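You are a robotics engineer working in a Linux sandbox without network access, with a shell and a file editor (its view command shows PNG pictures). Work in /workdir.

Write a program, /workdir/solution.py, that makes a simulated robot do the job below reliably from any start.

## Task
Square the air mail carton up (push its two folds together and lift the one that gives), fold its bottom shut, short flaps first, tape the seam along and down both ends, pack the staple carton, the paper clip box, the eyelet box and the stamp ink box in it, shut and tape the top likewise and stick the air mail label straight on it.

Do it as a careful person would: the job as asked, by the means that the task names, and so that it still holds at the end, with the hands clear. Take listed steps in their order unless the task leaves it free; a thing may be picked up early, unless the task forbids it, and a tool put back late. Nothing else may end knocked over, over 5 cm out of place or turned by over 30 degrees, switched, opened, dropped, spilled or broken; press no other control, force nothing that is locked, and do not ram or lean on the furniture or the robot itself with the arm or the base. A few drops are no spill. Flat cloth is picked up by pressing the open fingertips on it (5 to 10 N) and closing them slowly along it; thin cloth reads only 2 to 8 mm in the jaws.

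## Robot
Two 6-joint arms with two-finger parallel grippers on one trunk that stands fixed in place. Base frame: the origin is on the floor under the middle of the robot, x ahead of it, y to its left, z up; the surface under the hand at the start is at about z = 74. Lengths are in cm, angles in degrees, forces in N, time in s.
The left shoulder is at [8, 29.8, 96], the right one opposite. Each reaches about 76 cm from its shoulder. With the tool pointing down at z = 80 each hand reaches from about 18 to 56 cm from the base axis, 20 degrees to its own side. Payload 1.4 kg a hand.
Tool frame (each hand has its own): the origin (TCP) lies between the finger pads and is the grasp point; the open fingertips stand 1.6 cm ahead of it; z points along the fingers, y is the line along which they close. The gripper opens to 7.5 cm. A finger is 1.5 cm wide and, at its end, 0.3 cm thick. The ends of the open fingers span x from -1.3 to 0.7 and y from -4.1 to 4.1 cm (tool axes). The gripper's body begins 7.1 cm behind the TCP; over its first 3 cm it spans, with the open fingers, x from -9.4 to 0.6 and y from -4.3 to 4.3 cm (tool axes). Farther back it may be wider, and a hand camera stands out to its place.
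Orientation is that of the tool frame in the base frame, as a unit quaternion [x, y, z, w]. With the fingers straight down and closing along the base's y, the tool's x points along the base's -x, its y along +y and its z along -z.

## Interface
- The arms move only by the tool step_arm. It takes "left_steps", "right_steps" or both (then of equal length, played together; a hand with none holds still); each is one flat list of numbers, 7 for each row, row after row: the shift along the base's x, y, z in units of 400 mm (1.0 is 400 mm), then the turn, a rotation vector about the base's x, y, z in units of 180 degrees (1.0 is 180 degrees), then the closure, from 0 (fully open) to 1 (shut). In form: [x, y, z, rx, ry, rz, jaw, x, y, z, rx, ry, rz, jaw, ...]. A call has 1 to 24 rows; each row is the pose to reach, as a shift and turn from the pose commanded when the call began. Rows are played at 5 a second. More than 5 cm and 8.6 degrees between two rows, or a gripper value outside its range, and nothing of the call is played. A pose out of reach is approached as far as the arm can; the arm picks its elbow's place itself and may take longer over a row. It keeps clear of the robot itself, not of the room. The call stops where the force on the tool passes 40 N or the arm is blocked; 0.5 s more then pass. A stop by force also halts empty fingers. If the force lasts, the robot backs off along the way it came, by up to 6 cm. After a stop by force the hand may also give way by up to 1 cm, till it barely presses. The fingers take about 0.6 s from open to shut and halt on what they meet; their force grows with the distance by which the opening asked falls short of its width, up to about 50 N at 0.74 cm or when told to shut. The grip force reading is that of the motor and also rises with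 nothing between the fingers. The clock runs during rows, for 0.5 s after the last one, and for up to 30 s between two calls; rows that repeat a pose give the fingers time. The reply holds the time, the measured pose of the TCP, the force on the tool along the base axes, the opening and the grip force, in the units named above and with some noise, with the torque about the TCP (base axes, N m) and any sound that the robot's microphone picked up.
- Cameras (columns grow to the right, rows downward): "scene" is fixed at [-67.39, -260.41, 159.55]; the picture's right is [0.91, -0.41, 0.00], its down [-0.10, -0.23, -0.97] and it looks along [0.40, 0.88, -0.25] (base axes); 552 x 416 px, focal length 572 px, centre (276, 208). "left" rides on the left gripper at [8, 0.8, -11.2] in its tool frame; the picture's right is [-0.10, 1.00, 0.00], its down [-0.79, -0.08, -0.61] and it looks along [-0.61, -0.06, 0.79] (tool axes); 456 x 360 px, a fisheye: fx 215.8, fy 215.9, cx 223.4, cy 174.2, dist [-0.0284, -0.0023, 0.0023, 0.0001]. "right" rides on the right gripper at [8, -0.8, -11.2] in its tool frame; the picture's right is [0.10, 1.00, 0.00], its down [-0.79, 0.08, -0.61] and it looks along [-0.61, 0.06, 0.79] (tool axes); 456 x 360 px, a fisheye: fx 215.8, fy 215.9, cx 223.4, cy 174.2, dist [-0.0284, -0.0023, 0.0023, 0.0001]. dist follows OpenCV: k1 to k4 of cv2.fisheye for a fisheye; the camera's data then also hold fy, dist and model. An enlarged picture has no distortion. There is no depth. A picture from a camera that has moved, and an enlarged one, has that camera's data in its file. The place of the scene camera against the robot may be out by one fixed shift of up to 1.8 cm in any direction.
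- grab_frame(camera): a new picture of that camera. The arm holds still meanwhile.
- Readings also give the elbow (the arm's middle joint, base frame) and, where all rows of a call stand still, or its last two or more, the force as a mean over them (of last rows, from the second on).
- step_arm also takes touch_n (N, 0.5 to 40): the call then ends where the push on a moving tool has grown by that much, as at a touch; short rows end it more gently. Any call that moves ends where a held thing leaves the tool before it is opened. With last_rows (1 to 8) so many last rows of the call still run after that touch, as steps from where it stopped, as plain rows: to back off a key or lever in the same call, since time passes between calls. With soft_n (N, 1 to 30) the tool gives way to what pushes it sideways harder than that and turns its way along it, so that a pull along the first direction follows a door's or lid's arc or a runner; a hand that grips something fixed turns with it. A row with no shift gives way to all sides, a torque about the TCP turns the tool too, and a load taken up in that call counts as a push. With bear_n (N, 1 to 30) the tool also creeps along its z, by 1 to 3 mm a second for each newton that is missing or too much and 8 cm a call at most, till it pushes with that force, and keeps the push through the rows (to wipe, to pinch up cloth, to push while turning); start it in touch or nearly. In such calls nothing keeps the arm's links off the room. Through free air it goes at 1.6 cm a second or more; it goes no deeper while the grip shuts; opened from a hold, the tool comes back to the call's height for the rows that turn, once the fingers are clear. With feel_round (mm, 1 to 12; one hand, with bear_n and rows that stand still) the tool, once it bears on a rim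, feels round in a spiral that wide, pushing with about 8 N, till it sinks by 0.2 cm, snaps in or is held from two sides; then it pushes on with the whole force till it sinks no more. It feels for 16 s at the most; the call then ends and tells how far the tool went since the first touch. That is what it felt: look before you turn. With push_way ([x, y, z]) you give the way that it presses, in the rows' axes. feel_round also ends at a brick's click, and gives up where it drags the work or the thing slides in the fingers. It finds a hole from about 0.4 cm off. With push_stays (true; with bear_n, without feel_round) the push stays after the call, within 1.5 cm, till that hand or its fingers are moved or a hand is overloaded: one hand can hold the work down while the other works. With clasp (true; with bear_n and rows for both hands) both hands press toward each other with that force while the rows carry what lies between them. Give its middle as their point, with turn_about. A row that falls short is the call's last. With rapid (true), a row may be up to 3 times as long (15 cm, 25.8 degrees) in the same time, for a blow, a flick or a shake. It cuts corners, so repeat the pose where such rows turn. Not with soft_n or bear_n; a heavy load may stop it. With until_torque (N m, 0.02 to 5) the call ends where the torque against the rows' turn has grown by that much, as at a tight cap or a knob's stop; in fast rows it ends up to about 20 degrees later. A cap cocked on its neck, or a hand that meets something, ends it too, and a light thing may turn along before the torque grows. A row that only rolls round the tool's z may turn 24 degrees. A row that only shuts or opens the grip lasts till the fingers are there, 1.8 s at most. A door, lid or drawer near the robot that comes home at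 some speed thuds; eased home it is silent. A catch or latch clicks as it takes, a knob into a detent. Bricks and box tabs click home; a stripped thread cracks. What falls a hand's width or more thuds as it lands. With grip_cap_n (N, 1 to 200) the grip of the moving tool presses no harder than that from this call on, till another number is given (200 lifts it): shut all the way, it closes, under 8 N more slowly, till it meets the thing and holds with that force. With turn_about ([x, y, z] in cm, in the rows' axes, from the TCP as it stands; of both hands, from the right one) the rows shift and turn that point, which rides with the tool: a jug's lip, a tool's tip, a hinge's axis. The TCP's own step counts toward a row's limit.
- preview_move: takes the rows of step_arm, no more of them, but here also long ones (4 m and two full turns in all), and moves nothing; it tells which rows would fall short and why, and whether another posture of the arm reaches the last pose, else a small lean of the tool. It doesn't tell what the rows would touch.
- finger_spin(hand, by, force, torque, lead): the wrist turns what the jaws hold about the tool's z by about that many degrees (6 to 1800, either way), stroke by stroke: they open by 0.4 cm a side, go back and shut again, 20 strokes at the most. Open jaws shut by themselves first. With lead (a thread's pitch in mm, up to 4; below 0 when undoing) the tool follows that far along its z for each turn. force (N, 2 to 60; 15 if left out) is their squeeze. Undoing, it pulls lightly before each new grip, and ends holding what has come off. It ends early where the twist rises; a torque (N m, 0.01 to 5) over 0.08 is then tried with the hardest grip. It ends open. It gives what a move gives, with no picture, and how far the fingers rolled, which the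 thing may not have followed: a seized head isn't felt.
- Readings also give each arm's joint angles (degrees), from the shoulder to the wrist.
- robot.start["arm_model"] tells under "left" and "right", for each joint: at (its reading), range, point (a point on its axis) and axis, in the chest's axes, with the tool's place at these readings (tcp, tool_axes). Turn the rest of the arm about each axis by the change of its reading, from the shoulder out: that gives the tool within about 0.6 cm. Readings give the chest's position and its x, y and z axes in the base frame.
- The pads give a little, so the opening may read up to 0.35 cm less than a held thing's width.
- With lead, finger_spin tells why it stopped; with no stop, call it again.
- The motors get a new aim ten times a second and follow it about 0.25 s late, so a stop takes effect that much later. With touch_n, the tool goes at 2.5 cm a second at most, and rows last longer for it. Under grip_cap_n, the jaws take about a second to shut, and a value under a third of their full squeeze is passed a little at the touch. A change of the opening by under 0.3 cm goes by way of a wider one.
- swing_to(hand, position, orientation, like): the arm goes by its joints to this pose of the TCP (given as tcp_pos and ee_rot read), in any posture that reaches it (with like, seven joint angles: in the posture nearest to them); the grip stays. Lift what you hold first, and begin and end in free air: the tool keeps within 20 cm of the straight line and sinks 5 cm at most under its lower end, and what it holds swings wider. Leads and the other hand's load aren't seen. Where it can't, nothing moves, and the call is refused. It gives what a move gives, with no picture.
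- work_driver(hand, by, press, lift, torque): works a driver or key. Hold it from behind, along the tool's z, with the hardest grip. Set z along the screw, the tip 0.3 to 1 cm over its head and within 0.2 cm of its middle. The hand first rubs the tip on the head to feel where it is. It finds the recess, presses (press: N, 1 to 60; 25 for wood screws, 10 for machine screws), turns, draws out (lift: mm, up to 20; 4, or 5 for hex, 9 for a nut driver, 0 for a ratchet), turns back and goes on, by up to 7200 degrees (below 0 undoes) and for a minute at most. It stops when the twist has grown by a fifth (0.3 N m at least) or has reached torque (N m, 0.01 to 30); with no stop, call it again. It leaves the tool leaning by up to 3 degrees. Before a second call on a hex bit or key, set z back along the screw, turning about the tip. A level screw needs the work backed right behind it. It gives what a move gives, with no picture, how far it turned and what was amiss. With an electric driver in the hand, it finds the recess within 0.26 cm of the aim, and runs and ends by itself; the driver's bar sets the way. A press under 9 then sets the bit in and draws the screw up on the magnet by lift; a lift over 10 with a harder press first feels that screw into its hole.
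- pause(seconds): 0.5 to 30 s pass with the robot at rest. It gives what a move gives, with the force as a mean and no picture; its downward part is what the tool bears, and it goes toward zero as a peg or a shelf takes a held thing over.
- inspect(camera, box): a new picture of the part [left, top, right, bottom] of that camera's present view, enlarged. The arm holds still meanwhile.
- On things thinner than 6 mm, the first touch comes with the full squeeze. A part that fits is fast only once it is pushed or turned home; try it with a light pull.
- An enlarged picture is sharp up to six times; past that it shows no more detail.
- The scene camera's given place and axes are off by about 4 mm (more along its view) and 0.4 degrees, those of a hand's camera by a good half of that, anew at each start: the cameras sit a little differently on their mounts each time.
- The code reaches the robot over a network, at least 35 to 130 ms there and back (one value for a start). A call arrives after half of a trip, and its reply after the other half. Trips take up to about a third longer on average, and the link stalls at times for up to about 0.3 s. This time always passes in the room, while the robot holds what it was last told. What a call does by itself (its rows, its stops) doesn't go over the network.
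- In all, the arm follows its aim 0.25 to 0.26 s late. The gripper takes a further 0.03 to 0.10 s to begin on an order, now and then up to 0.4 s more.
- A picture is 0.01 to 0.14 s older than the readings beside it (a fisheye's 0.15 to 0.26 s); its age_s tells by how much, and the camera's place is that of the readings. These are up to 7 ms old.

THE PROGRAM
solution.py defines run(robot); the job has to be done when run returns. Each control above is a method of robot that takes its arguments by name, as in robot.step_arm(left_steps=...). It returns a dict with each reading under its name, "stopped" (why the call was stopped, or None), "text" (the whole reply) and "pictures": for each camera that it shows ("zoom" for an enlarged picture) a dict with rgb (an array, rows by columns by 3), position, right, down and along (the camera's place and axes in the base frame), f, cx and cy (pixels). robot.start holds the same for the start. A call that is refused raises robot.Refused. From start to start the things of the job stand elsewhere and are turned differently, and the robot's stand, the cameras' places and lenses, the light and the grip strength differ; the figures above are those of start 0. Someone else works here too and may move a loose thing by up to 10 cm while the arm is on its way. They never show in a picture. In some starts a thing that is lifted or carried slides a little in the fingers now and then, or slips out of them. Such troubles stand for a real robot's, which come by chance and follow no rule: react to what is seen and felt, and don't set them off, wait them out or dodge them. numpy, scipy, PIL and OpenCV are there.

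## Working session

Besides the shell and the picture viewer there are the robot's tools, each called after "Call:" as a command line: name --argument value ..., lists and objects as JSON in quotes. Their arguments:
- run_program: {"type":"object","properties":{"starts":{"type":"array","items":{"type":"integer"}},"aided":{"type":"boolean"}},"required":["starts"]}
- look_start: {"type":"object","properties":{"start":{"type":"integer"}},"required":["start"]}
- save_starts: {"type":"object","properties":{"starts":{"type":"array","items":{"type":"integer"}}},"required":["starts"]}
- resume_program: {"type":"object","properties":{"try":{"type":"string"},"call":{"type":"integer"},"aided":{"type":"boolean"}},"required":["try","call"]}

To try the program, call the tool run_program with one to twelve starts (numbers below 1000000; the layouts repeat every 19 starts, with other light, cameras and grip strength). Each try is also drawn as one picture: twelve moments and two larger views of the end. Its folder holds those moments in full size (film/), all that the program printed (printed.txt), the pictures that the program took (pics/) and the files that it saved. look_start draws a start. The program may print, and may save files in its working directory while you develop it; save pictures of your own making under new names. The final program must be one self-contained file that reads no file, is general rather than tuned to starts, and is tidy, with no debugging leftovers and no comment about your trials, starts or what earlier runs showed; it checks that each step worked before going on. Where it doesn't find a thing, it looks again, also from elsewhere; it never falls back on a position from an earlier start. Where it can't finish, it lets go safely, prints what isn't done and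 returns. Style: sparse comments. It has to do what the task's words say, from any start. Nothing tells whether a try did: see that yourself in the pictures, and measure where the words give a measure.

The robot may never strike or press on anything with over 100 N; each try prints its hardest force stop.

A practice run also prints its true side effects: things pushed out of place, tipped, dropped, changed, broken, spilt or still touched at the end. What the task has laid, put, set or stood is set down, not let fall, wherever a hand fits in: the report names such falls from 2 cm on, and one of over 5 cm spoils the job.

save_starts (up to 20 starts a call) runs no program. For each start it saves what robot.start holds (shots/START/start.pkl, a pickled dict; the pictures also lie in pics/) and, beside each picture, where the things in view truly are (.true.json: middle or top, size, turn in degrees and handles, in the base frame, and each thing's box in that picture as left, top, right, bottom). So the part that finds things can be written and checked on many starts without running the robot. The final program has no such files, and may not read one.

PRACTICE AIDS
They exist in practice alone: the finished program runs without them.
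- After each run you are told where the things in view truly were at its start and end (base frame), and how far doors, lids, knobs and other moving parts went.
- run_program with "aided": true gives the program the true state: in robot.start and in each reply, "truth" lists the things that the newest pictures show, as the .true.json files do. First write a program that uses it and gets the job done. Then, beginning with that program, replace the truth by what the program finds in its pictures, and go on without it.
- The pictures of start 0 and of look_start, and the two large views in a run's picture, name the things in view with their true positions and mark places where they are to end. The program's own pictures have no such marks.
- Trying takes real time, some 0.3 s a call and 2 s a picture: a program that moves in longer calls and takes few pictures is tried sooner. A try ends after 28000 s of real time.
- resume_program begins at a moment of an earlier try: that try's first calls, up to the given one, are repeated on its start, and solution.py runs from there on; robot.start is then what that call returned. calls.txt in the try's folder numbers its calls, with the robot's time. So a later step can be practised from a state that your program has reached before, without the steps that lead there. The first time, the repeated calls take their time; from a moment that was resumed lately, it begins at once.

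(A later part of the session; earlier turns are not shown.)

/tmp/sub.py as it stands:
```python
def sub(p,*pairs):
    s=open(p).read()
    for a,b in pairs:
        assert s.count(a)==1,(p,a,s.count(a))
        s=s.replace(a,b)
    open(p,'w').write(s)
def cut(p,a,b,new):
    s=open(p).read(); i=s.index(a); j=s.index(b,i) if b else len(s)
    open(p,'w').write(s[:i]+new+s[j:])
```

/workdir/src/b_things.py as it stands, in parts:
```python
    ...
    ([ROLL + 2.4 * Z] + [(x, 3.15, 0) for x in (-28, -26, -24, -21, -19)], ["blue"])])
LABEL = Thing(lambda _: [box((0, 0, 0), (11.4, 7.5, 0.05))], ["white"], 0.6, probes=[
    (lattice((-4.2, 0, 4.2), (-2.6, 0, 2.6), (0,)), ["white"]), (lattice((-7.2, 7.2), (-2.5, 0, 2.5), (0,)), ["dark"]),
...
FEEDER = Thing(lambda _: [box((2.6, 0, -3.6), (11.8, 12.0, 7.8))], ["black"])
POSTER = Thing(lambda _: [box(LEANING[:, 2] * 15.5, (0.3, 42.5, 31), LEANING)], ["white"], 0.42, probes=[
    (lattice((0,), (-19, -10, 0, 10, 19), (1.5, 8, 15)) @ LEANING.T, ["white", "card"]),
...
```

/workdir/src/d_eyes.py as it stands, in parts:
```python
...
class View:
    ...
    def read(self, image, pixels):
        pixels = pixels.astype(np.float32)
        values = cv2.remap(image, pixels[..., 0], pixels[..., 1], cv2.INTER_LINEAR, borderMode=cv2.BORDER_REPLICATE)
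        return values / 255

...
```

```bash
cd /workdir && python - <<'EOF'
exec(open('/tmp/sub.py').read())
sub('src/b_things.py',('["white"], 0.6, probes','["white"], 0.55, probes'),('["white"], 0.42, probes','["white"], 0.38, probes'))
EOF
cat src/c_room.py src/f_carry.py
```

```text
# ---------------------------------------------------------------- keeping clear of things

def beads(a, b, radius, count):
    return np.column_stack([np.linspace(a, b, count), np.full(count, radius)])


def placed(pose, balls):
    return np.column_stack([pose @ balls[:, :3], balls[:, 3]])


@functools.cache
def hand_balls(hand, opening):
    """The gripper as balls (x, y, z, radius) in the tool frame; the first six are its camera."""
    balls = [[(8.5, 0.8 * SIDE[hand], -11.9, 1.9)], beads((0, 0, -11.9), (6, 0.8 * SIDE[hand], -11.9), 0.9, 5),
             beads((-4.4, 0, -10), (-4.4, 0, -17), 3.1, 3)]
    for side in (-1, 0, 1):
        balls.append(beads((-7.8, 2.7 * side, -8.3), (-0.9, 2.7 * side, -8.3), 2.0, 3))
    for side in (-1, 1):
        for z, flare, thick, count in ((1.3, -0.9, 0.3, 2), (0, -1.9, 0.5, 2), (-1.5, -3.1, 0.7, 3), (-3, -4.9, 1.4, 4),
                                       (-4.4, -7.5, 2.1, 4), (-6, -9.3, 3.2, 4)):
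            y, r = side * (opening + thick) / 2, max(thick / 2, 0.3)
            balls.append(beads((0.65 - r, y, z), (flare + r, y, z), r, count))
    return np.vstack(balls)


def arm_balls(hand, pose, opening=0.0):
    """The upper arm (six balls), forearm, wrist and gripper as balls in the base frame."""
    _, (_, shoulder, elbow, knuckle, wrist, _), axes = chain(hand, joints(hand, pose)[0])
    bend = knuckle - rot(axes[2], FORE_BEND) @ unit(knuckle - elbow) * 24.5
    return np.vstack([beads(shoulder, elbow, 4.2, 6), beads(bend, knuckle, 3.8, 8),
                      beads(wrist, wrist + 5 * axes[4], 3.5, 3), placed(pose, hand_balls(hand, round(opening, 1)))])


def apart(a, b):
    return (cdist(a[:, :3], b[:, :3]) - a[:, None, 3] - b[:, 3]).min()


def clear_of(balls, boxes):
    half = np.linalg.norm(boxes[:, :, :3], axis=1)
    out = np.abs((balls[:, :3] - boxes[:, None, :, 3]) @ (boxes[:, :, :3] / half[:, None])) - half[:, None]
    return (np.linalg.norm(np.maximum(out, 0), axis=2) + np.minimum(out.max(axis=2), 0) - balls[:, 3]).min()


def by_joints(hand, poses, count):
    """So many poses, evenly spread along the joints' straight way through the given ones."""
    q = np.array([joints(hand, pose)[0] for pose in poses])
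    along = np.cumsum([0, *np.abs(np.diff(q, axis=0) * (1, 1, 1, 0.7, 0.6, 0.4)).max(axis=1) + 1e-6])
    marks = np.linspace(0, along[-1], count + 1)[1:]
    return [chain(hand, row)[0] for row in np.column_stack([np.interp(marks, along, column) for column in q.T])]


def facing(hand, yaw, pitch, swing=0.0, roll=0.0):
    """Tool axes: pitched down from the yaw, swung toward the other hand, and rolled."""
    return rot(Z, yaw) @ rot(Y, pitch) @ rot(Z, -SIDE[hand] * swing) @ frame(X, -Z) @ rot(Z, SIDE[hand] * roll)


def stance(hand, x, y, z, yaw, pitch, swing=0.0, roll=0.0):
    """A pose given for the left hand, mirrored for the right."""
    return Pose((x, SIDE[hand] * y, z), facing(hand, SIDE[hand] * yaw, pitch, swing, roll))


def leaning(yaw, lean, roll=0.0):
    """Tool axes for a hand whose body leans toward the yaw."""
    return down(yaw + 180, lean) @ rot(Z, roll)


HOME = {h: stance(h, 30, 36, 101, 0, 78) for h in HANDS}
FIXTURES = np.array([box((2, 0, 81.5), (28, 90, 7)), box((-7, 0, 110), (14, 14, 50))])
BERTH = box((2, 0, 81.5), (30, 92, 9))
NOTHING = np.zeros((0, 4))


class Room:
    """What stands about, and how the hands get past it."""

    def __init__(self, arms):
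        self.arms, self.things = arms, {}
        self.held = {h: NOTHING for h in HANDS}
        self.fixed = {"table": [box((50, 0, 78), (64, 200, 8))], "walls": [box((56, 0, 95), (2, 200, 60), LEANING)]}

    def obstacles(self, but=()):
        boxes = {**self.fixed, **{name: thing.boxes() for name, thing in self.things.items()}}
        return np.concatenate([FIXTURES] + [boxes[name] for name in boxes if name not in but])

    def balls(self, hand, pose, opening=None):
        opening = self.arms.opening[hand] if opening is None else opening
        return np.vstack([arm_balls(hand, pose, opening), placed(pose, self.held[hand])])

    def gap(self, hand, pose, obstacles, opening=None):
        balls = self.balls(hand, pose, opening)
        return min(clear_of(balls[6:], obstacles), apart(balls[17:], balls[:6]) - 1)

    def ease(self, hand, path, obstacles, opening=None):
        """The least room that the hand has on this path: to things in cm, to its joints' stops in 8 degrees."""
        poses = [w[0] if isinstance(w, tuple) else w for w in path]
        least = min(margin(hand, pose) for pose in poses) / 8
        return least if least < 0 else min(least, *(self.gap(hand, pose, obstacles, opening) for pose in poses))

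    def easiest(self, hand, options, path, but=(), opening=None, enough=2.5, also=()):
        """The first option whose path has room enough, or else the one with most, and its room."""
        obstacles, best = np.array([*self.obstacles(but), *also]), (None, -np.inf)
        for option in options:
            ease = self.ease(hand, path(option), obstacles, opening)
            if ease > best[1] + 0.05:
                best = option, ease
            if ease >= enough:
                break
        return best

    def ways(self, hand, goal, opening, slack):
        """Ways to the goal that keep clear of the room, the simplest first."""
        start, obstacles = self.arms.want[hand], self.obstacles()
        ends = [(pose, self.gap(hand, pose, obstacles, opening) - 0.3, margin(hand, pose)) for pose in (start, goal)]
        least = min(8, ends[0][2] - 1, ends[1][2] - 1) - 3 * slack

        def free(pose):
            wanted = min(3.0, *(gap + 0.25 * pose.gap(end)[0] for end, gap, _ in ends)) - slack
            return margin(hand, pose) > least and self.gap(hand, pose, obstacles, opening) > wanted

        def offs(pose):
            near = [pose.shifted(by) for by in (7 * Z, 13 * Z, -7 * pose.R[:, 2], 8 * SIDE[hand] * Y + 5 * Z)]
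            return [[]] + [[off] for off in near if all(free(p) for p in by_joints(hand, [pose, off], 3))]

        pairs = [(a, b) for a in offs(start) for b in offs(goal)]
        vias = sorted((a + middle + b for a, b in pairs for middle in ([], [HOME[hand]])), key=len)
        dice = np.random.default_rng(0)
        between = (joints(hand, start)[0] + joints(hand, goal)[0]) / 2
        for k in range(len(vias) + 150):
            if k >= len(vias):
                a, b = pairs[dice.integers(len(pairs))]
                q = np.clip(between + dice.normal((0, -15, 0, -10, 0, 0), (25, 15, 20, 25, 25, 30)), *LIMITS.T)
                vias.append(a + [chain(hand, q)[0]] + b)
            if all(free(pose) for pose in vias[k]):
                way = by_joints(hand, [start] + vias[k] + [goal], 20)
                if all(free(way[i]) for i in np.argsort(np.arange(20) * 7 % 20)):
                    yield way

    def travel(self, left=None, right=None, opening=None, **options):
        """Takes the hands to these poses through free air, by another way if they are stopped."""
        goals = {h: goal for h, goal in zip(HANDS, (left, right)) if goal is not None}
        asked = opening if isinstance(opening, dict) else {h: opening for h in goals}
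        for skip in range(3):
            moves = next(filter(None, (self.route(goals, asked, skip, slack) for slack in (0, 0.8, 1.6, 2.4))), None)
            if not moves:
                raise Failed("there is no free way for the hands")
            if not any(self.arms.move(**paths, opening=asked, **options) for paths in moves):
                for h in goals:
                    if self.arms.astray(h) and not len(self.held[h]):
                        self.arms.regain(h)
                return
        raise Failed("the hands are held up on their way")

    def route(self, goals, asked, skip, slack):
        """The moves, of both hands at once or of one after the other, that keep the arms apart."""
        arms = self.arms
        wide = {h: max(arms.opening[h], asked.get(h) or 0) for h in HANDS}
        finders = {h: itertools.islice(self.ways(h, goals[h], wide[h], slack), skip, None) if h in goals else iter([[arms.want[h]]])
                   for h in HANDS}
        first = {h: self.balls(h, arms.want[h], wide[h]) for h in HANDS}
        last = {h: self.balls(h, goals.get(h, arms.want[h]), wide[h]) for h in HANDS}
        wanted = min(2.5, apart(*first.values()) - 0.3, apart(*last.values()) - 0.3) - slack / 2
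        found = {h: [] for h in HANDS}
        for _ in range(12):
            for h in HANDS:
                found[h] += [(way, [self.balls(h, p, wide[h]) for p in way]) for way in itertools.islice(finders[h], 1)]
            for (way_l, balls_l), (way_r, balls_r) in itertools.product(found["left"], found["right"]):
                left, right = {"left": way_l}, {"right": way_r}
                for moves, pairs in (
                        ([left | right], zip(balls_l, balls_r)),
                        ([left, right], [(b, first["right"]) for b in balls_l] + [(last["left"], b) for b in balls_r]),
                        ([right, left], [(first["left"], b) for b in balls_r] + [(b, last["right"]) for b in balls_l])):
                    if (len(moves) > 1 or len(goals) > 1) and all(apart(a, b) > wanted for a, b in pairs):
                        return [paths for paths in moves if paths.keys() <= goals.keys()]
        return None


# ---------------------------------------------------------------- carrying the tape gun and the boxes

GUN_BALLS = np.vstack([beads((-28, 3.15, 0), (-17, 3.15, 0), 1.5, 5), beads((-4, 2, 0), (-0.5, 0.3, 0), 2.4, 2),
                       [(*(ROLL + 3.1 * flat(a)), 2.6) for a in range(0, 360, 45)]])
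GUN_MIDDLE, GUN_WEIGHT, HANDLE = vec(-12, 4.5, 0), 4.5, 2.2
FORWARD = [Pose((-22.6, 3.15, height), down(0, lean)) for lean, height in ((0, -0.5), (-8, 0.3), (10, -0.7))]
BACKWARD = Pose((-19.4, 3.15, -0.7), down(180))
HANDY = vec(36, 30, TABLE)

# In the carton: the box's place along and across the seam and its tilt; the hand's lean and its place along the box.
SLOTS = {"staple carton": (2.3, 1.2, 1, -1, 2.3), "paper clip box": (-6.0, 1.8, 8.5, 31, 0.2),
         "eyelet box": (-6.4, -3.8, -19, 34, 0.2), "stamp ink box": (1.4, -4.2, -18, -5, 0.9)}


def way_up(pose, balls, rise):
    """From the table up into the air, out from under the robot's beam first where that is needed."""
    out = max(0, 17.5 - (placed(pose, balls) @ (1, 0, 0, -1)).min()) * X
    return [pose.shifted(by) for by in ([0.3 * Z, out + 0.3 * Z] if out[0] else []) + [out + rise * Z]]


def holds(bench, hand, width):
    return abs(bench.arms.width(hand) - width) < 1


def take_up(bench, hand, name, grip, balls, weight, rise, width, **squeeze):
    """Grips the thing under the hand and lifts it; says whether it has come along."""
    arms, at = bench.arms, bench.things[name].pose @ grip
    wide, balls = arms.opening[hand], placed(grip.inv(), balls)
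    if not (arms.go(hand, at.shifted(2.5 * Z), speed=14) or arms.go(hand, at, speed=4, hold=1)):
        arms.grip(hand, 0, **squeeze)
        if holds(bench, hand, width):
            bench.room.held[hand], arms.load[hand] = balls, (weight[0] * Z, grip.inv() @ weight[1])
            arms.wait(0.5)
            stopped = arms.go(hand, way_up(at, balls, rise), speed=9)
            if holds(bench, hand, width):
                if not stopped:
                    bench.carried[name], bench.grips[hand] = bench.things.pop(name), grip
                    return True
                arms.go(hand, at, speed=8)
    let_go(bench, hand, wide)
    arms.go(hand, at.shifted(rise * Z))
    return False


def let_go(bench, hand, opening):
    arms = bench.arms
    bench.room.held[hand], arms.load[hand], arms.point[hand] = NOTHING, (np.zeros(3), TIP), TIP
    arms.go(hand, arms.want[hand])
    arms.grip(hand, opening, grip_cap_n=200)


def set_down(bench, hand, name, pose, grip, rise, width, opening):
    """Carries the held thing to the pose and leaves it there; says whether it stayed in the hand so long."""
    arms, end = bench.arms, pose @ grip
    *low, high = way_up(end, bench.room.held[hand], rise)
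    bench.room.travel(**{hand: high}, speed=15, spin=30)
    kept = holds(bench, hand, width)
    if kept:
        arms.go(hand, (low[-1] if low else end).shifted(2 * Z), speed=12)
        arms.go(hand, low[::-1] + [end], speed=4, hold=1)
    let_go(bench, hand, opening)
    if kept:
        arms.shift(hand, rise * Z)
    bench.things[name] = bench.carried.pop(name).at(pose)
    return kept


def gun_grip(bench, grips, poses):
    """The easiest of the grips for the gun at all these poses."""
    return bench.room.easiest("right", grips, lambda grip: [(pose @ grip).shifted(z * Z) for pose in poses for z in (0, 10)],
                              but=("gun", "carton", "table"), opening=5.5, enough=2.2)


def take_gun(bench, grips, goals=()):
    """Picks the gun up; returns the grip, or None if it has been moved or has not come along."""
    def grip():
        return gun_grip(bench, grips, [bench.things["gun"].pose, *goals])[0]

    if bench.hover("gun", lambda: {"right": (bench.things["gun"].pose @ grip()).shifted(10 * Z)}, 5.5):
        chosen, bench.gun_home = grip(), bench.gun_home or bench.things["gun"].pose
        if take_up(bench, "right", "gun", chosen, GUN_BALLS, (GUN_WEIGHT, GUN_MIDDLE), 11, HANDLE):
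            return chosen
    return None


def lay_gun(bench, goal, grip):
    """Sets the held gun down and says whether it is then seen to lie at the goal."""
    if not (set_down(bench, "right", "gun", goal, grip, 11, HANDLE, 5.5) and bench.see("gun", bench.views(["right"]))):
        bench.seek("gun")
    return goal.near(bench.things["gun"].pose, 2.5, 10)


def move_gun(bench, goal):
    """Takes the gun to the goal, by way of its parking place where no grip serves both ends."""
    grips = FORWARD + [BACKWARD]
    for _ in range(7):
        pose = bench.things["gun"].pose
        stop = goal if pose.near(bench.gun_park, 3, 12) or gun_grip(bench, grips, [pose, goal])[1] > 0.3 else bench.gun_park
        if (grip := take_gun(bench, grips, [stop])) and lay_gun(bench, stop, grip) and stop is goal:
            return
    raise Failed("the tape gun could not be moved")


def draw_gun(bench):
    """Picks the gun up the way round that taping needs."""
    for _ in range(5):
        pose = bench.things["gun"].pose
        if not pose.near(bench.gun_park, 3, 12) and gun_grip(bench, [BACKWARD], [pose])[1] < 1:
            move_gun(bench, bench.gun_park)
        if take_gun(bench, [BACKWARD]):
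            return
    raise Failed("the tape gun could not be picked up")


def parking_place(bench):
    """A place aside for the gun, turned so far that it can be gripped from either end."""
    best, lane = (None, -np.inf), work_room(bench, "right")
    obstacles = bench.room.obstacles(("gun", "carton", "table"))
    places = lattice(np.arange(bench.near + 6, 50, 2), np.arange(-30, bench.right_end + 8, -2), range(25, 75, 6))
    costs = 0.02 * np.linalg.norm(places[:, :2] - (36, -38), axis=1)
    for (x, y, yaw), cost in zip(places[np.argsort(costs)], np.sort(costs)):
        pose = Pose((x, y, GUN_HEIGHT), rot(Z, yaw)) @ Pose(-ROLL)
        balls = placed(pose, GUN_BALLS)
        score = min(clear_of(balls, obstacles), apart(balls, lane) + 0.5, margin("right", pose @ BACKWARD) / 8, 2.5)
        if "carton" in bench.things:
            score = min(score, clear_of(balls, bench.things["carton"].boxes()))
        if score - cost > best[1]:
            score = min(score, gun_grip(bench, [BACKWARD], [pose])[1], gun_grip(bench, FORWARD[:1], [pose])[1])
            best = max(best, (pose, score - cost), key=lambda pair: pair[1])
    return best[0]


def box_opening(thing):
    return min(OPEN, thing.shape[1] + 2.8)


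def box_grips(thing, lean, along, skew=0, tilt=0):
    """A grip across the box from either end."""
    height = max(thing.shape[2] - 1.7, 0.8) + 0.06 * abs(tilt)
    return [Pose(R=rot(Z, end)) @ tip(vec(along, 0, height), down(skew, lean) @ rot(X, tilt)) for end in (0, 180)]


def easiest_grip(bench, name, thing, grips):
    low = (name, "table") + ("carton",) * int(bench.things["carton"].shape[0] < 45)
    return bench.room.easiest("left", grips, lambda grip: [(thing.pose @ grip).shifted(z * Z) for z in (0.3, 7)],
                              but=low, opening=box_opening(thing), enough=1.8, also=[BERTH])


def packing_grip(bench, name, thing):
    return easiest_grip(bench, name, thing, box_grips(thing, *SLOTS[name][3:]))


def any_grip(bench, name, thing):
    """The most upright grip that has room, and that room."""
    slants = itertools.product((0, 15, -15, 30, 40, 48), (0, 15, -15), (0, 8, -8))
    return easiest_grip(bench, name, thing, [
        grip for lean, skew, tilt in sorted(slants, key=lambda slant: np.abs(slant) @ (1, 1.5, 4))
        for grip in box_grips(thing, lean, (1.9 - thing.shape[0] / 2) * (lean > 30), skew, tilt)])


def take_box(bench, name, choose):
    """Picks the box up with the grip that is chosen for it; returns that grip, or None if the box has not come along."""
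    def grip():
        return choose(bench, name, bench.things[name])

    if not (bench.hover(name, lambda: {"left": (bench.things[name].pose @ grip()[0]).shifted(7 * Z)},
                        box_opening(bench.things[name])) and lies_flat(bench.things[name])):
        return None
    (chosen, ease), (length, width, height) = grip(), bench.things[name].shape
    balls = beads((-length / 3, 0, height / 2), (length / 3, 0, height / 2), width / 2, 3)
    if ease > 0.3 and take_up(bench, "left", name, chosen, balls, (1.0, height / 2 * Z), 7, width, grip_cap_n=25):
        return chosen
    bench.seek(name)
    return None


def hooking(bench, name):
    """Where the fingertips catch behind a far box, and where they pull it."""
    thing = bench.things[name]
    pull = unit(HANDY - thing.pose.p)
    behind = np.min(thing.shape[:2] / 2 / (np.abs(pull @ thing.pose.R)[:2] + 1e-6)) + 0.6
    return thing.pose.p + (thing.shape[2] - 0.6) * Z - behind * pull, 10 * pull


def sliding(bench, name):
    """Where the fingertips press on a box that lies too near the robot, and where they pull it."""
    thing = bench.things[name]
    return thing.pose.p + thing.shape[2] * Z, 7 * unit(HANDY - thing.pose.p)


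def tipping(bench, name):
    """Where the fingertips press on a box that stands on edge, and where they pull it over."""
    pose, height = bench.things[name].pose, bench.things[name].shape[2]
    obstacles = bench.room.obstacles((name, "table"))
    pull = max((pose.R[:, 1], -pose.R[:, 1]), key=lambda pull: pull @ unit(HANDY - pose.p)
               + min(clear_of(beads(pose.p + 4 * pull, pose.p + (height + 1) * pull, 2, 2), obstacles), 3))
    return pose.p + height * Z + 0.3 * pull, height * (0.9 * pull - 0.3 * Z)


def drag_box(bench, name, way, opening=0.0, press=2.0):
    arms = bench.arms

    def stroke():
        top, pull = way(bench, name)
        points = [top + 6 * Z, top, top + pull]
        leans = [facing("left", heading(top - (6, 30, 0)), pitch, 0, roll)
                 for roll in (0, 70, -70) for pitch in (75, 60, 50, 42)[opening > 0:]]
        leans += [facing("left", 0, pitch, 0, roll) for pitch in (100, 110, 120) for roll in (-45, 45, -80, 80)]
        R = bench.room.easiest("left", leans, lambda R: [tip(p, R) for p in points], (name,), opening, 2, [BERTH])[0]
        return [tip(p, R) for p in points]

    if not bench.hover(name, lambda: {"left": stroke()[0]}, opening):
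        return
    (_, top, end), thing = stroke(), bench.things[name]
    pull = (end.p - top.p) * (1, 1, 0)
    if not arms.go("left", [top, (top, -(press + 0.5) * Z)], speed=6, hold=1):
        arms.go("left", (end, 2 * unit(pull) - press * Z), speed=5)
    arms.go("left", [arms.want["left"].shifted(-0.7 * unit(pull)), arms.want["left"].shifted(7 * Z - unit(pull))])
    bench.things[name] = thing.sides[0].at(thing.pose.shifted(0.9 * pull))
    if not bench.see(name, bench.views(["left"]), yaws=range(0, 180, 15)):
        bench.seek(name)


def readiness(bench, name, thing):
    """Over 1 where the box is out of the carton's way and can be gripped as it is to be packed."""
    return min(thing.pose.p[1] - 27, clear_of(work_room(bench, "left"), thing.boxes()), packing_grip(bench, name, thing)[1])


def free_spot(bench, name, grip):
    thing, best = bench.carried[name], (None, -np.inf)
    others = [bench.things[other].pose.p for other in BOXES if other in bench.things] + [vec(0, 0, 0)]
    spots = lattice(np.arange(max(bench.near + 5, 27), 56, 2), np.arange(31, bench.left_end - 6, 2), (TABLE,))
    costs = 0.3 * np.maximum(11 - cdist(spots, others).min(axis=1), 0) + 0.01 * np.linalg.norm(spots - (46, 34, TABLE), axis=1)
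    for spot, cost in zip(spots[np.argsort(costs)], np.sort(costs)):
        if 1.8 - cost > best[1]:
            there = thing.at(Pose(spot, rot(Z, heading(spot - (6, 30, 0)) - heading(grip.R[:, 1]) + 90)))
            score = min(readiness(bench, name, there), easiest_grip(bench, name, there, [grip])[1], 1.8)
            best = max(best, (there.pose, score - cost), key=lambda pair: pair[1])
    return best[0]


def put_aside(bench, name, grip):
    thing = bench.carried[name]
    if not (set_down(bench, "left", name, free_spot(bench, name, grip), grip, 7, thing.shape[1], box_opening(thing))
            and bench.see(name, bench.views(["left"]))):
        bench.seek(name)


def stage_box(bench, name, ready):
    """Moves the box till it lies so that ready() gives over 1 for it."""
    for _ in range(8):
        thing = bench.things[name]
        if not lies_flat(thing):
            drag_box(bench, name, tipping)
        elif ready(thing) > 1:
            return
        elif any_grip(bench, name, thing)[1] >= 1:
            if grip := take_box(bench, name, any_grip):
                put_aside(bench, name, grip)
        elif thing.pose.p[0] < 30:
            drag_box(bench, name, sliding, press=4.5)
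        else:
            drag_box(bench, name, hooking, opening=2.5)
    raise Failed(f"the {name} could not be brought within reach")


def choose_spots(bench):
    """Draws the places for opening the carton and for working on it away from the label feeder as far as need be."""
    feeder, far = np.concatenate([bench.room.fixed["feeder"], bench.things["label"].boxes()]), bench.spot[0]

    def tried(place):
        y, flat_x, flat_y = place
        bench.spot, bench.flat_spot = vec(far, y, TABLE), vec(flat_x, flat_y, TABLE)
        rooms = [min(clear_of(balls, feeder), 2.7) for balls in np.split(work_room(bench, "right"), 5)]
        return sum(rooms) - 0.3 * y + 0.15 * flat_x - 0.05 * flat_y

    tried(max(lattice((2, 3, 4), [x for x in far - np.arange(4) if x == far or x >= bench.near + 13], range(-2, 4)), key=tried))


def make_room(bench):
    choose_spots(bench)
    bench.room.travel(**HOME)
    bench.gun_park = parking_place(bench)
    move_gun(bench, bench.gun_park)
    bench.room.travel(right=HOME["right"])
    for name in sorted(BOXES, key=lambda name: bench.things[name].pose.p[0]):
        stage_box(bench, name, lambda thing: readiness(bench, name, thing))
```

```bash
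cd /workdir && cat src/j_pack.py src/y_run.py src/zz_main.py src/k_label.py
```

```text
# ---------------------------------------------------------------- packing

def floor_of(carton):
    return rim_of(carton).shifted(-9.8 * Z)


def in_carton(bench, name, views):
    """Whether the box's colour shows over a good part of its size inside the carton."""
    colour, (length, width, height) = BOXES[name]
    points = floor_of(bench.things["carton"]) @ lattice(np.arange(-10, 10.1, 0.5), np.arange(-6.5, 6.6, 0.5), (height,))
    return max(0.25 * np.sum(view.shows(points) * view.read(view.masks[colour], view.pixels(points)[None])[0])
               for view in views) > 0.2 * length * width


def over_carton(bench):
    return tip(floor_of(bench.things["carton"]) @ (2, 0, 22), rot(Y, -20) @ down(-90, -4))


def sits_well(bench, name, grip):
    """Whether the held box is seen to lie in the fingers as it was gripped."""
    thing = bench.carried[name]
    held = Thing(lambda s: thing.at(Pose((s[0], 0, s[1]), rot(Y, s[2])) @ grip.inv()).boxes(), thing.colours, 0.5, (0, 0, 0))
    fit = Fit([held.at(bench.arms.pose("left"))], [(0,) * 6 + (0.6, 0.4, 6)], bench.views(["left"], hiding=()), FROM_AFAR[2:])
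    return fit.sure and np.all(np.abs(fit.thing.shape) < (0.8, 0.9, 10))


def put_in(bench, name, grip, wary):
    """Lowers the held box into its slot, lets it go and says whether it is then seen in the carton."""
    arms, (x, y, tilt, *_) = bench.arms, SLOTS[name]
    width, same_grip = bench.carried[name].shape[1], box_grips(bench.carried[name], *SLOTS[name][3:])[0]

    def at(up, lean=0.0, aside=0.0):
        share = np.interp(up, (1, 5, 12), (1, 0.8, 0.4))
        place = vec(x, share * y, up + abs(np.sin(np.radians(tilt))) * width / 2) + aside * np.sign((x, y, 0))
        pose = floor_of(bench.things["carton"]) @ Pose(place, rot(X, share * tilt) @ rot(Z, 180)) @ same_grip
        return pose.turned(Y, -np.interp(up, (8, 19.5), (0, lean)))

    def shaft():
        lean = max((0, 8, 16, 24, 32), key=lambda lean: min(margin("left", at(19.5, lean)), margin("left", at(14, lean)), 20))
        return [at(up, lean) for up in (19.5, 15, 12, 8, 5)]

    steady = bench.hover("carton", lambda: {"left": shaft()[0]}, None, LOOSE)
    if holds(bench, "left", width):
        if not steady or wary and not sits_well(bench, name, grip):
            put_aside(bench, name, grip)
            return False
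        arms.go("left", shaft(), speed=8)
        arms.go("left", [at(1), at(0)], speed=3.5, hold=1)
        if arms.pose("left").p[2] > at(1.4).p[2]:
            arms.go("left", [at(4.5), at(4.5, 0, 1), at(1, 0, 1), at(0, 0, 0.5)], speed=3.5, hold=1)
    let_go(bench, "left", width + 0.7)
    thing = bench.carried.pop(name)
    if arms.tip("left")[2] < TABLE + 19:
        arms.go("left", [at(1)] + shaft()[::-1], speed=9, hold=1)
    if in_carton(bench, name, bench.views(["left"])):
        return True
    bench.room.travel(left=over_carton(bench), opening=0, hold=1)
    if in_carton(bench, name, bench.views(["left"])):
        return True
    bench.things[name] = thing
    bench.seek(name)
    return False


def pack_box(bench, name):
    for attempt in range(7):
        herd(bench, slack=1.5)
        bench.room.travel(right=stance("right", *LOOKOUTS[0]))
        stage_box(bench, name, lambda thing: packing_grip(bench, name, thing)[1])
        if (grip := take_box(bench, name, packing_grip)) and put_in(bench, name, grip, attempt < 3):
            return
    raise Failed(f"the {name} could not be packed")


def pack_boxes(bench):
    for name in SLOTS:
        pack_box(bench, name)


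# ---------------------------------------------------------------- the job

def put_gun_back(bench):
    if bench.gun_home:
        move_gun(bench, bench.gun_home)
    bench.room.travel(**HOME)


def put_held_back(bench):
    for name, thing in list(bench.carried.items()):
        hand, width = ("right", HANDLE) if name == "gun" else ("left", thing.shape[1])
        set_down(bench, hand, name, thing.pose, bench.grips[hand], 11, width, min(width + 3, OPEN))


STEPS = (("find the things", Bench.survey), ("make room", make_room), ("square the carton up", square_up),
         ("turn its bottom up", stand_on_top), ("fold the bottom shut", fold_shut), ("tape the bottom", tape_shut),
         ("stand the carton on its bottom", stand_on_bottom), ("pack the boxes", pack_boxes), ("fold the top shut", fold_shut),
         ("tape the top", tape_shut), ("stick the label on", stick_label), ("put the tape gun back", put_gun_back))


def run(robot):
    bench = Bench(robot)
    for done, (_, step) in enumerate(STEPS):
        try:
            step(bench)
        except (Failed, robot.Refused) as trouble:
            print(f"Stopped: {trouble}. Not done: " + ", ".join(words for words, _ in STEPS[done:]) + ".")
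            for tidy in (put_held_back, put_gun_back):
                with contextlib.suppress(Failed, robot.Refused):
                    tidy(bench)
            return
    print("The carton is packed, taped and labelled.")


# ---------------------------------------------------------------- labelling

PEEL = vec(-1.9, 0, 0)


def label_grip(skew, pitch, roll):
    """The fingertips on the label's free end, which is bent up by the pitch about the feeder's edge."""
    return Pose(PEEL, rot(Y, pitch)) @ Pose(-1.9 * X, rot(Z, skew) @ frame(X, -Z) @ rot(Z, roll)) @ Pose(-1.6 * Z)


def label_opening(grip):
    return min(2.2 + 7.6 * abs(grip.R[0, 1]), OPEN)


def label_place(lid):
    return lid @ Pose((0, -2.9, 0.1))


def to_label(label, grip):
    at = label @ grip
    return [at.shifted(up * Z - back * flat(heading(at.R[:, 2]))) for back, up in ((5, 4), (5, 0), (0, 0))]


def off_feeder(label, grip):
    return [(label @ grip).shifted(up * Z - back * label.R[:, 0]) for back, up in ((3.5, 0.8), (5, 11))]


def laying(place, grip, angle):
    """The hand on the arc about the label's far end."""
    return place @ Pose(10 * (X - rot(Y, angle) @ X) - (0.6, 0, 0.35)) @ grip


def dabbing(place, along, up, force=0.0):
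    return tip(place @ (along, 0, up), leaning(100, 42)), -force * Z


def label_plan(bench):
    """The grip to take the label with, the grip to lay it with and the carton's place that leave most room."""
    room, label, carton, best = bench.room, bench.things["label"].pose, bench.things["carton"], (None, -np.inf)
    lids = [Pose((*bench.spot[:2], lid_of(carton).p[2]), rot(Z, yaw)) for yaw in (90, 80, 70)]
    for skew, roll in itertools.product((0, -10, 10, -20, 20, -30, 30), (90, -90)):
        grip = label_grip(skew, 22, roll)
        lid, lay = room.easiest("right", lids, lambda lid: [laying(label_place(lid), grip, a) for a in (0, 60)], ("carton",), 1.5, 2)
        herded = carton.at(lid @ lid_of(carton).inv() @ carton.pose)
        obstacles = np.vstack([room.obstacles(("label", "feeder", "carton")), herded.boxes()])
        for pitch in (20, 30, 40, 50):
            pick = label_grip(skew, pitch, roll)
            ease = room.ease("right", to_label(label, pick) + off_feeder(label, pick), obstacles, label_opening(pick))
            score = min(ease, lay, 2) - 0.01 * abs(skew) - 0.01 * pitch
            best = max(best, ((pick, grip, lid), score), key=lambda pair: pair[1])
    return best[0]


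def take_label(bench, grip):
    """Pinches the label's free end and peels it off; says whether the feeder is then seen bare."""
    arms = bench.arms
    there = bench.hover("label", lambda: {"right": to_label(bench.things["label"].pose, grip)[0]}, label_opening(grip))
    label = bench.things["label"].pose
    bench.room.fixed["feeder"] = FEEDER.at(label).boxes()
    if not there:
        return False
    arms.go("right", to_label(label, grip)[1:], speed=5, hold=1)
    for opening in np.linspace(label_opening(grip), 0, 8)[1:]:
        arms.grip("right", opening)
    arms.go("right", off_feeder(label, grip)[0], speed=3)
    arms.go("right", off_feeder(label, grip)[1], speed=6, hold=1)
    return probed(bench.views(["right"]), label.p[None], label.R, LABEL.probes[:1])[0] < 0.3


def present_label(bench, grip):
    """Holds the label over its place."""
    def poses():
        place = label_place(lid_of(bench.things["carton"]))
        return {"left": dabbing(place, 12, 9)[0], "right": laying(place, grip, 75)}

    bench.room.held["right"] = placed(grip.inv(), beads(2 * PEEL, (2, 0, -6), 3.5, 3))
    bench.room.travel(**poses(), opening={"left": 3.5}, speed=12, spin=25, hold=1)
    bench.follow("carton", poses, None, LOOSE)


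def lay_label(bench, grip):
    """Lowers the label from its far end on, presses it down with the left hand and draws the right one out."""
    arms, place = bench.arms, label_place(lid_of(bench.things["carton"]))

    def dab(along):
        arms.go("left", [arms.want["left"].shifted(1.5 * Z), dabbing(place, along, 1.5), dabbing(place, along, 0.3),
                         dabbing(place, along, 0.3, 6)], speed=4, hold=1)

    arms.go("right", laying(place, grip, 55), speed=3, spin=15, hold=1)
    arms.go("right", [laying(place, grip, angle) for angle in (45, 35, 25, 15, 6)], speed=3, hold=1)
    arms.go("left", dabbing(place, 3, 2), speed=10)
    for along in (3, 0):
        dab(along)
    bench.room.held["right"] = NOTHING
    arms.shift("right", 0.5 * Z, opening=1.4, hold=2)
    arms.shift("right", -3.5 * place.R[:, 0], speed=2, hold=1)
    arms.shift("right", -6 * place.R[:, 0] + 4 * Z, speed=8)
    for along in (-3.2, -5.2, 1, 5.2):
        dab(along)
    arms.go("left", [arms.want["left"], dabbing(place, 12, 9)], speed=8)
    bench.things["label"] = LABEL.at(place)


def check_label(bench):
    views = []
    for place in LOOKOUTS[::-1]:
        views += bench.look_from(place)
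        if bench.see("carton", views, LOOSE) and bench.see("label", views, radius=4):
            label = lid_of(bench.things["carton"]).inv() @ bench.things["label"].pose
            if abs(heading(label.R[:, 0])) < 8:
                return
    raise Failed("the label is not seen to sit straight on the carton")


def stick_label(bench):
    for attempt in range(4):
        pick, grip, lid = label_plan(bench)
        herd(bench, lid)
        bench.room.travel(left=HOME["left"])
        if take_label(bench, pick.shifted(0.25 * attempt * X)):
            present_label(bench, grip)
            lay_label(bench, grip)
            return check_label(bench)
    raise Failed("the label did not come off the feeder")
```

```bash
cd /workdir && cat src/g_carton.py src/h_fold.py
```

```text
# ---------------------------------------------------------------- squaring and turning the carton

LOOSE = (3, 3, 0, 0, 0, 10, 15, *[5] * 8)
FLAT_RIM = np.vstack([beads((x, -17.8, 0.5), (x, 17.8, 0.5), 0.1, 9) for x in (-12.2, 12.2)])
FOLD_GAP = 19.4
TILTED = {h: rot(X, -40 * SIDE[h]) @ down() for h in HANDS}


def beside_fold(hand, middle, y, z):
    return middle @ tip(vec(0, SIDE[hand] * y, z), TILTED[hand])


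def clasping(hand, middle, yaw, pitch, out=0.0):
    """The open fingertips on the carton's end wall."""
    return Pose(middle + SIDE[hand] * (10.9 + out) * flat(yaw + 90), facing(hand, yaw, pitch, 52, -90)) @ Pose((-0.7, 0, -1.6))


def clasp_pitch(point):
    return np.interp(point[0], (32, 42), (42, 26))


def work_room(bench, hand):
    """The hand, as balls, wherever it goes low and far out while it opens and turns the carton."""
    starts = (bench.flat_spot + (0, 6, 9.9), bench.spot + (0, 0, 9.9), bench.spot + (-3, 0, 9.9))
    clasps = [(point, clasp_pitch(point)) for point in starts] + [(bench.spot + (2.5, 0, 7.6), clasp_pitch(starts[2]) + 90)]
    return np.vstack([arm_balls(hand, beside_fold(hand, Pose(bench.flat_spot), FOLD_GAP, 0))[14:]]
                     + [arm_balls(hand, clasping(hand, point, 0, pitch, 1.5), OPEN)[14:] for point, pitch in clasps])


def flat_middle(bench):
    """The middle of the flat carton on the table, with x toward its top flaps."""
    pose = bench.things["carton"].pose
    return Pose((*(pose @ (-7, -7, 0))[:2], TABLE), rot(Z, heading(pose.R[:, 2])))


def slide_flat(bench, goal):
    """One stroke with two fingertips on the flat carton, toward the goal and square to the robot."""
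    def plan():
        start = flat_middle(bench)
        angle = np.clip(-heading(start.R[:, 0]), -42, 42)
        way = [Pose(start.p + min(2 * t, 1) * (goal - start.p), rot(Z, angle * t) @ start.R) for t in np.linspace(0, 1, 7)]
        for k in range(1, 7):
            while clear_of(placed(way[k], FLAT_RIM), bench.things["poster"].boxes()) < min(k / 3, 1.2):
                way[k] = way[k].shifted(-0.5 * X)
        paths = {}
        for h in HANDS:
            points = [pose @ (start.R.T @ flat(90 - angle / 2) * 10.5 * SIDE[h] + 0.7 * Z) for pose in way]
            points = [points[0] + 6 * Z] + points
            leans = [facing(h, 0, pitch, 15, roll) for pitch, roll in ((75, 0), (62, 0), (88, 0), (100, 0), (90, 60))]
            R = bench.room.easiest(h, leans, lambda R: [tip(p, R) for p in points], but=("carton", "table"), opening=0)[0]
            paths[h] = [tip(p, R) for p in points]
        return paths, way[-1] @ start.inv()

    def dragging(path):
        return [(b, 2.5 * (b.p - a.p) / max(a.gap(b)[0], 0.15) - 4.5 * Z) for a, b in zip(path[1:], path[2:])]

    if not bench.hover("carton", lambda: {h: path[0] for h, path in plan()[0].items()}, 0):
        return
    paths, change = plan()
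    if not bench.both(lambda h: [paths[h][1], (paths[h][1], -4.5 * Z)], speed=7, hold=1):
        bench.both(lambda h: dragging(paths[h]), speed=7, hold=1)
        bench.things["carton"] = bench.things["carton"].at(change @ bench.things["carton"].pose)
    bench.both(lambda h: [bench.arms.want[h], bench.arms.want[h].shifted(7 * Z)], speed=12)
    if not bench.see("carton", bench.views()):
        bench.seek("carton")


def open_flat(bench):
    """Pushes the two folds together and lifts the right one up and over, far enough for the creases to give."""
    arms = bench.arms
    if not bench.hover("carton", lambda: {h: beside_fold(h, flat_middle(bench), FOLD_GAP, 8) for h in HANDS}, {"left": 0, "right": 0.5}):
        return
    middle = flat_middle(bench)

    def beside(h, y, z):
        return beside_fold(h, middle, y, z)

    def way(*force):
        return middle.R @ vec(0, *force)

    def here(h):
        return middle @ Pose((middle.inv() @ arms.pose(h).p) * (0, 1, 1) - 0.2 * X, TILTED[h])

    bench.both(lambda h: beside(h, FOLD_GAP, 2), speed=12)
    bench.both(lambda h: (beside(h, FOLD_GAP, 0.2), -2 * Z), speed=2.5, hold=1)
    low = {h: arms.tip(h)[2] - TABLE for h in HANDS}
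    if max(low.values()) > 1.6:
        bench.both(lambda h: beside(h, FOLD_GAP, 9), speed=8)
        bench.flat_spot = bench.flat_spot + (-2, 0.5, 0)
        return
    bench.both(lambda h: (beside(h, 17.0, low[h]), way(-1.5 * SIDE[h], -0.5)), speed=2, hold=1)
    bench.both(lambda h: (here(h), way(-7 * SIDE[h], -3)), speed=2, hold=1)
    arms.move(left=(here("left"), way(-9, -7)), right=(here("right"), way(10, -1)), speed=4, hold=1)
    left, right = here("left"), here("right")
    fold = vec(*(left @ TIP)[:2], TABLE + 0.4)
    span = np.linalg.norm(arms.tip("left") - arms.tip("right"))

    def corner(angle):
        return fold + way(-LENGTH - 14.2 * np.cos(np.radians(angle)), 14.2 * np.sin(np.radians(angle)))

    def push(angle, force, off, toward=None):
        return Pose(corner(angle) + off, right.R), force * unit(fold - corner(angle) if toward is None else toward)

    def given():
        return span - np.linalg.norm(arms.tip("left") - arms.tip("right")) > 1.3

    off = right.p - corner(2)
    arms.move(left=(left, way(-10, -7)), right=[push(a, f, off) for a, f in ((8, 13), (16, 15), (26, 15), (36, 14))],
              speed=4, hold=1)
    for force in (19, 23, 27):
        if not given():
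            arms.move(left=(left, way(-0.7 * force, -9)), right=push(36, force, off), speed=4, hold=2)
    if not given() or arms.tip("right")[2] < TABLE + 3:
        bench.both(lambda h: [here(h), beside(h, FOLD_GAP, 2), beside(h, FOLD_GAP, 9)], speed=8)
        return
    off = -1.2 * right.R[:, 2]
    arms.move(left=(left, way(-6, -6)), right=push(45, 10, off), speed=4, opening={"right": 2.0}, hold=1)
    arms.move(left=(left, way(-5, -5)), right=[push(a, 7, off) for a in (55, 65, 75, 85)] + [push(90, 11, off, way(0.45, -1))],
              speed=7)
    arms.go("left", [left.shifted(way(4, 1.5)), tip(fold + way(13, 10), rot(X, -25) @ down(0, 15))])
    arms.go("right", [push(a, 10, off, way(0.35, -1)) for a in np.linspace(95, 135, 6)], speed=6, hold=1)
    arms.wait(4)
    arms.go("right", [push(a, 0, off) for a in np.linspace(130, 75, 6)], speed=8)
    arms.shift("right", -4 * right.R[:, 2])
    bench.things["carton"] = CARTON.at(Pose(fold + way(-10.9, 7), middle.R @ LYING), [70] + [0] * 8)


def square_up(bench):
    for _ in range(4):
        for _ in range(7):
            middle = flat_middle(bench)
            if np.linalg.norm(middle.p - bench.flat_spot) < 1.3 and abs(heading(middle.R[:, 0])) < 4:
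                break
            slide_flat(bench, bench.flat_spot)
        before = bench.things["carton"]
        open_flat(bench)
        bench.seek("carton", LOOSE, others=[before])
        if bench.things["carton"].shape[0] > 45:
            return
    raise Failed("the carton did not open")


def middle_of(carton):
    return carton.pose @ (WIDTH / 2 * (flat(180 - carton.shape[0]) - Y))


def upper(carton):
    """Where the angles of the flaps that are uppermost begin in the carton's shape."""
    return 5 if carton.pose.R[2, 2] > 0 else 1


def rim_of(carton):
    """The middle of the standing carton's upper rim, with x along the seam toward the left hand."""
    return Pose(middle_of(carton) + 5.05 * Z, rot(Z, wrap(heading(carton.pose.R[:, 0]) - 110, 180) + 110))


def turn_over(bench, grasp, lift, height):
    """Clasps the carton by its ends, this far from its middle, and tips it a quarter turn away from the robot."""
    arms, goal = bench.arms, vec(*bench.spot[:2], TABLE + height)

    def yaw():
        return wrap(heading(bench.things["carton"].pose.R[:, 0]) - 90, 180)

    def clasp(h, t, out=0.0, up=0.0, force=0.0):
        start, top = middle_of(bench.things["carton"]), TABLE + lift
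        z = np.interp(t, (0, 0.12, 0.35, 0.7, 0.9, 1), (start[2], start[2] + 2.5, top, top, min(top, goal[2] + 5), goal[2]))
        done = np.interp(t, (0.05, 0.6), (0, 1))
        left_over = yaw() * (1 - done)
        point = vec(*(start + done * (goal - start))[:2], z + up) + rot(Z, left_over) @ rot(Y, 90 * t) @ grasp
        return clasping(h, point, left_over, clasp_pitch(start + grasp) + 90 * t, out), -force * SIDE[h] * flat(left_over + 90)

    def off(h):
        pose = arms.want[h]
        return [pose, pose.shifted((0, 1.5 * SIDE[h], 0.6)), pose.shifted((0, 3.5 * SIDE[h], 4)).turned(Y, -0.25 * joints(h, pose)[0][3])]

    for _ in range(3):
        out = 3.5 + 0.12 * abs(90 - bench.things["carton"].shape[0])
        bench.follow("carton", lambda: {h: clasp(h, 0, out, 3)[0] for h in HANDS}, OPEN, LOOSE)
        before = bench.things["carton"]
        after = before.at(Pose(goal, rot(Y, 90) @ rot(Z, -yaw()) @ before.pose.R), [90, *before.shape[1:]])
        if not bench.both(lambda h: [clasp(h, 0, 1.5), clasp(h, 0, force=6)], speed=4, hold=1):
            bench.both(lambda h: [clasp(h, t, up=0.6 * t, force=6) for t in np.linspace(0.1, 1, 10)], speed=8, spin=25, hold=1)
            bench.both(lambda h: clasp(h, 1, up=-0.6, force=6), speed=3, hold=1)
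        bench.things["carton"] = after
        bench.both(off, speed=6)
        bench.seek("carton", LOOSE, others=[before])
        if bench.things["carton"].pose.R[:, 2] @ after.pose.R[:, 2] > 0.7:
            return
    raise Failed("the carton could not be turned over")


def stand_on_top(bench):
    turn_over(bench, vec(0, 0, 2.5), 15.5, 12.15)


def stand_on_bottom(bench):
    herd(bench)
    turn_over(bench, vec(-2.5, 0, 0), 15.5, 7.38)
    turn_over(bench, vec(-3, 0, 2.5), 11, 5.3)


def herding(hand, rim, out=0.0, force=0.0, twist=0.0, up=0.0):
    """The open left fingertips on one end wall of the standing carton, the shut right ones on the other."""
    yaw, outward = heading(rim.R[:, 0]), SIDE[hand] * rim.R[:, 0]
    point = rim.p + (up - 2.3) * Z + (11.1 + out) * outward
    if hand == "right":
        return tip(point, facing(hand, yaw - 90, np.interp(yaw, (100, 140), (62, 50 - 2 * up)), 14)), -force * outward
    lean = np.interp(yaw, (70, 90, 105, 143), (34, 42, 42, 32))
    return Pose(point + (0.2 - 0.04 * (lean - 32)) * outward, leaning(yaw + twist, lean)) @ Pose((0.5, 0, -1.6)), -force * outward


def herd(bench, goal=None, slack=1.0):
    """Slides and turns the standing carton between the hands till it is at the goal, or square before the robot."""
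    arms, jaws, goal = bench.arms, {"left": OPEN, "right": 0}, goal or Pose(bench.spot, rot(Z, 90))

    def rim():
        return rim_of(bench.things["carton"])

    def beside(h):
        return herding(h, rim(), 3.5, up=4)[0]

    end = Pose((*goal.p[:2], rim().p[2]), goal.R)
    for widening in (0, 0.25, 0.5, 0.75, 1, 1):
        if rim().near(end, 1.5 * (slack + widening), 3.5 * (slack + widening)):
            return
        if not bench.hover("carton", lambda: {h: beside(h) for h in HANDS}, jaws, LOOSE):
            continue
        start, twist = rim(), 0.0
        if not (bench.both(lambda h: herding(h, start, 2), speed=12)
                or bench.both(lambda h: [herding(h, start), herding(h, start, 0, 7)], speed=4, hold=1)):
            bench.both(lambda h: [herding(h, start.toward(end, t), 0, 7) for t in np.linspace(0, 1, 7)], speed=6, spin=20, hold=1)
            for _ in range(2):
                twist += np.clip(wrap(heading(end.R[:, 1]) - heading(arms.pose("left").R[:, 1]), 180), -8, 8)
                bench.both(lambda h: herding(h, end, 0, 7, twist), spin=15, hold=1)
            bench.things["carton"] = bench.things["carton"].at(end @ start.inv() @ bench.things["carton"].pose)
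        bench.both(lambda h: [herding(h, rim()), herding(h, rim(), 2), beside(h)], speed=8, hold=1)
        if not (bench.see("carton", bench.views(), LOOSE) and rim().near(end, 1.5, 3.5)):
            bench.seek("carton", LOOSE)
    raise Failed("the carton could not be brought into place")


# ---------------------------------------------------------------- folding the flaps

LONG, SHORT, SETTLE = (0, 2), (1, 3), 12
PLOUGH = {"left": vec(-5.2, 1.9, -2.5), "right": vec(0.65, -2.3, -3.5)}


def swung(inward, angle):
    """The way in which a flap points when it is folded so far."""
    return np.cos(np.radians(angle)) * Z + np.sin(np.radians(angle)) * inward


def flaps(bench, pair):
    carton = bench.things["carton"]
    return carton.shape[np.add(pair, upper(carton))]


def note_flaps(bench, pair, angles):
    carton = bench.things["carton"] = bench.things["carton"].at()
    carton.shape[np.add(pair, upper(carton))] = angles


def check_flaps(bench, pair):
    """Looks at these two upper flaps, which may be more open than is hoped, and gives their angles."""
    def agreement(angles):
        note_flaps(bench, pair, angles)
        carton, total = bench.things["carton"], 0
        for view in views:
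            which, _, points, out = view.outline(carton.colours, carton.boxes())
            if len(which):
                miss = view.edges(carton.colours[which], points, out, 5)
                total += np.sum(np.abs(miss) < 2.5) - np.sum(miss > 99)
        return total

    views, hoped = [], flaps(bench, pair)
    for place in LOOKOUTS:
        views += bench.look_from(place)
        bench.see("carton", views, LOOSE)
        best = flaps(bench, pair)
        for k in (0, 1):
            trials = [best] + [np.where(np.arange(2) == k, angle, best) for angle in np.arange(0, best[k] - 9, 6)]
            best = trials[np.argmax([agreement(angles) + 8 * (angles is best) for angles in trials])]
        note_flaps(bench, pair, best)
        if bench.see("carton", views, LOOSE):
            return flaps(bench, pair)
    note_flaps(bench, pair, hoped)
    bench.seek("carton", LOOSE)
    return flaps(bench, pair)


def reach_carton(bench, plan, slack):
    """Has the carton square before the robot and the shut hands at the planned poses beside it."""
    for _ in range(4):
        herd(bench, slack=slack)
        if bench.hover("carton", plan, 0, LOOSE):
            return
    raise Failed("the carton does not stay where it is seen")


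def spread_long(bench):
    """Bends the long flaps outward from within, out of the short ones' way."""
    def at(h, out, up, force=(0, 0)):
        rim = rim_of(bench.things["carton"])
        R = facing(h, heading(rim.R[:, 0]) - 90, 84 + 12 * SIDE[h], 42, 90)
        return tip(rim @ (3 * SIDE[h], out * SIDE[h], up), R), rim.R @ (0, force[0] * SIDE[h], force[1])

    def arc(h):
        last = -18 - 0.5 * max(flaps(bench, LONG).max(), 0)
        return [at(h, 6.7 - 4.6 * np.sin(a), 4.6 * np.cos(a), (3 * np.cos(a), 3 * np.sin(a)))
                for a in np.radians(np.linspace(45, last, 5))]

    reach_carton(bench, lambda: {h: at(h, 0, 10)[0] for h in HANDS}, 2)
    if not bench.both(lambda h: [at(h, 0, 3.4)] + arc(h), speed=7):
        bench.arms.wait(3)
    bench.both(lambda h: [at(h, 4, 4.6), at(h, 2, 10)], speed=10)
    note_flaps(bench, LONG, -5)


def fold_short(bench):
    """Bends both short flaps far past flat and holds them there, so that they spring back to level."""
    arms = bench.arms

    def at(h, angle, force=0.0, swing=42):
        rim = rim_of(bench.things["carton"])
        inward = -SIDE[h] * rim.R[:, 0]
        way = swung(inward, angle + 90)
        point = rim.p - 10.7 * inward - 0.4 * Z + 5.3 * swung(inward, angle) - 0.5 * way
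        return tip(point, facing(h, heading(rim.R[:, 0]) - 90, 78 if swing > 30 else 88, swing, 90)), force * way

    def jams():
        return bench.both(lambda h: [at(h, -25)] + [at(h, angle, 3) for angle in (0, 20, 45)], speed=7) or not all(
            arms.pose(h).near(arms.want[h], 2.5, 20) for h in HANDS)

    reach_carton(bench, lambda: {h: at(h, -50)[0].shifted(3 * Z) for h in HANDS}, 1)
    if jams():
        bench.both(lambda h: [at(h, -10), at(h, -50)[0].shifted(3 * Z)], speed=10)
        return False
    if not bench.both(lambda h: [at(h, 65, 3), at(h, 90, 3)] + [at(h, angle, 3, 24) for angle in (105, 125, 146)], speed=7):
        arms.wait(SETTLE)
    bench.both(lambda h: [at(h, angle, 0, 24) for angle in (120, 90, 55)] + [at(h, 60, 0, 50)[0].shifted(9.5 * Z)], speed=10)
    note_flaps(bench, SHORT, 93)
    return check_flaps(bench, SHORT).min() > 70


def fold_long(bench):
    """Ploughs the long flaps down with the sides of the fingers; they spring back to a roof."""
    arms = bench.arms

    def at(h, angle, share=0.0):
        rim = rim_of(bench.things["carton"])
        yaw, inward = heading(rim.R[:, 0]) - 90, -SIDE[h] * rim.R[:, 1]
        slope = np.interp(angle, (0, 30, 50, 70, 85), (45, 50, 62, 78, 86))
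        R = facing(h, yaw, slope + 14, 55) if h == "left" else facing(h, yaw, 110 - slope, 55, 45)
        edge = rim @ (2.5 * SIDE[h], 7.2 * SIDE[h], 0) + FLAP * swung(inward, angle)
        way = np.clip(angle + 8, 35, 90)
        return Pose(edge - R @ PLOUGH[h], R), 7 * share / np.cos(np.radians(way - max(angle, 0))) * swung(inward, way + 90)

    first = min(flaps(bench, LONG).min(), 20)
    reach_carton(bench, lambda: {h: at(h, first - 10)[0].shifted(6.5 * Z) for h in HANDS}, 2)
    arms.point.update(PLOUGH)
    if not (bench.both(lambda h: at(h, first - 10), speed=10) or bench.both(
            lambda h: [at(h, first + rise, share) for rise, share in ((0, 0.3), (8, 0.8), (20, 1))]
            + [at(h, angle, 1) for angle in (42, 55, 70, 88)], speed=4, hold=1)):
        arms.wait(8)
    bench.both(lambda h: [at(h, 70, 0.4), at(h, 50), at(h, 30), at(h, 30)[0].shifted(5 * Z)], speed=8)
    arms.point.update(left=TIP, right=TIP)
    note_flaps(bench, LONG, 52)
    return check_flaps(bench, LONG).min() > 40


def fold_shut(bench):
    for attempt in range(4):
        if attempt or upper(bench.things["carton"]) > 1:
            spread_long(bench)
        if fold_short(bench) and (fold_long(bench) or fold_long(bench)):
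            return
    raise Failed("the flaps did not fold")
```

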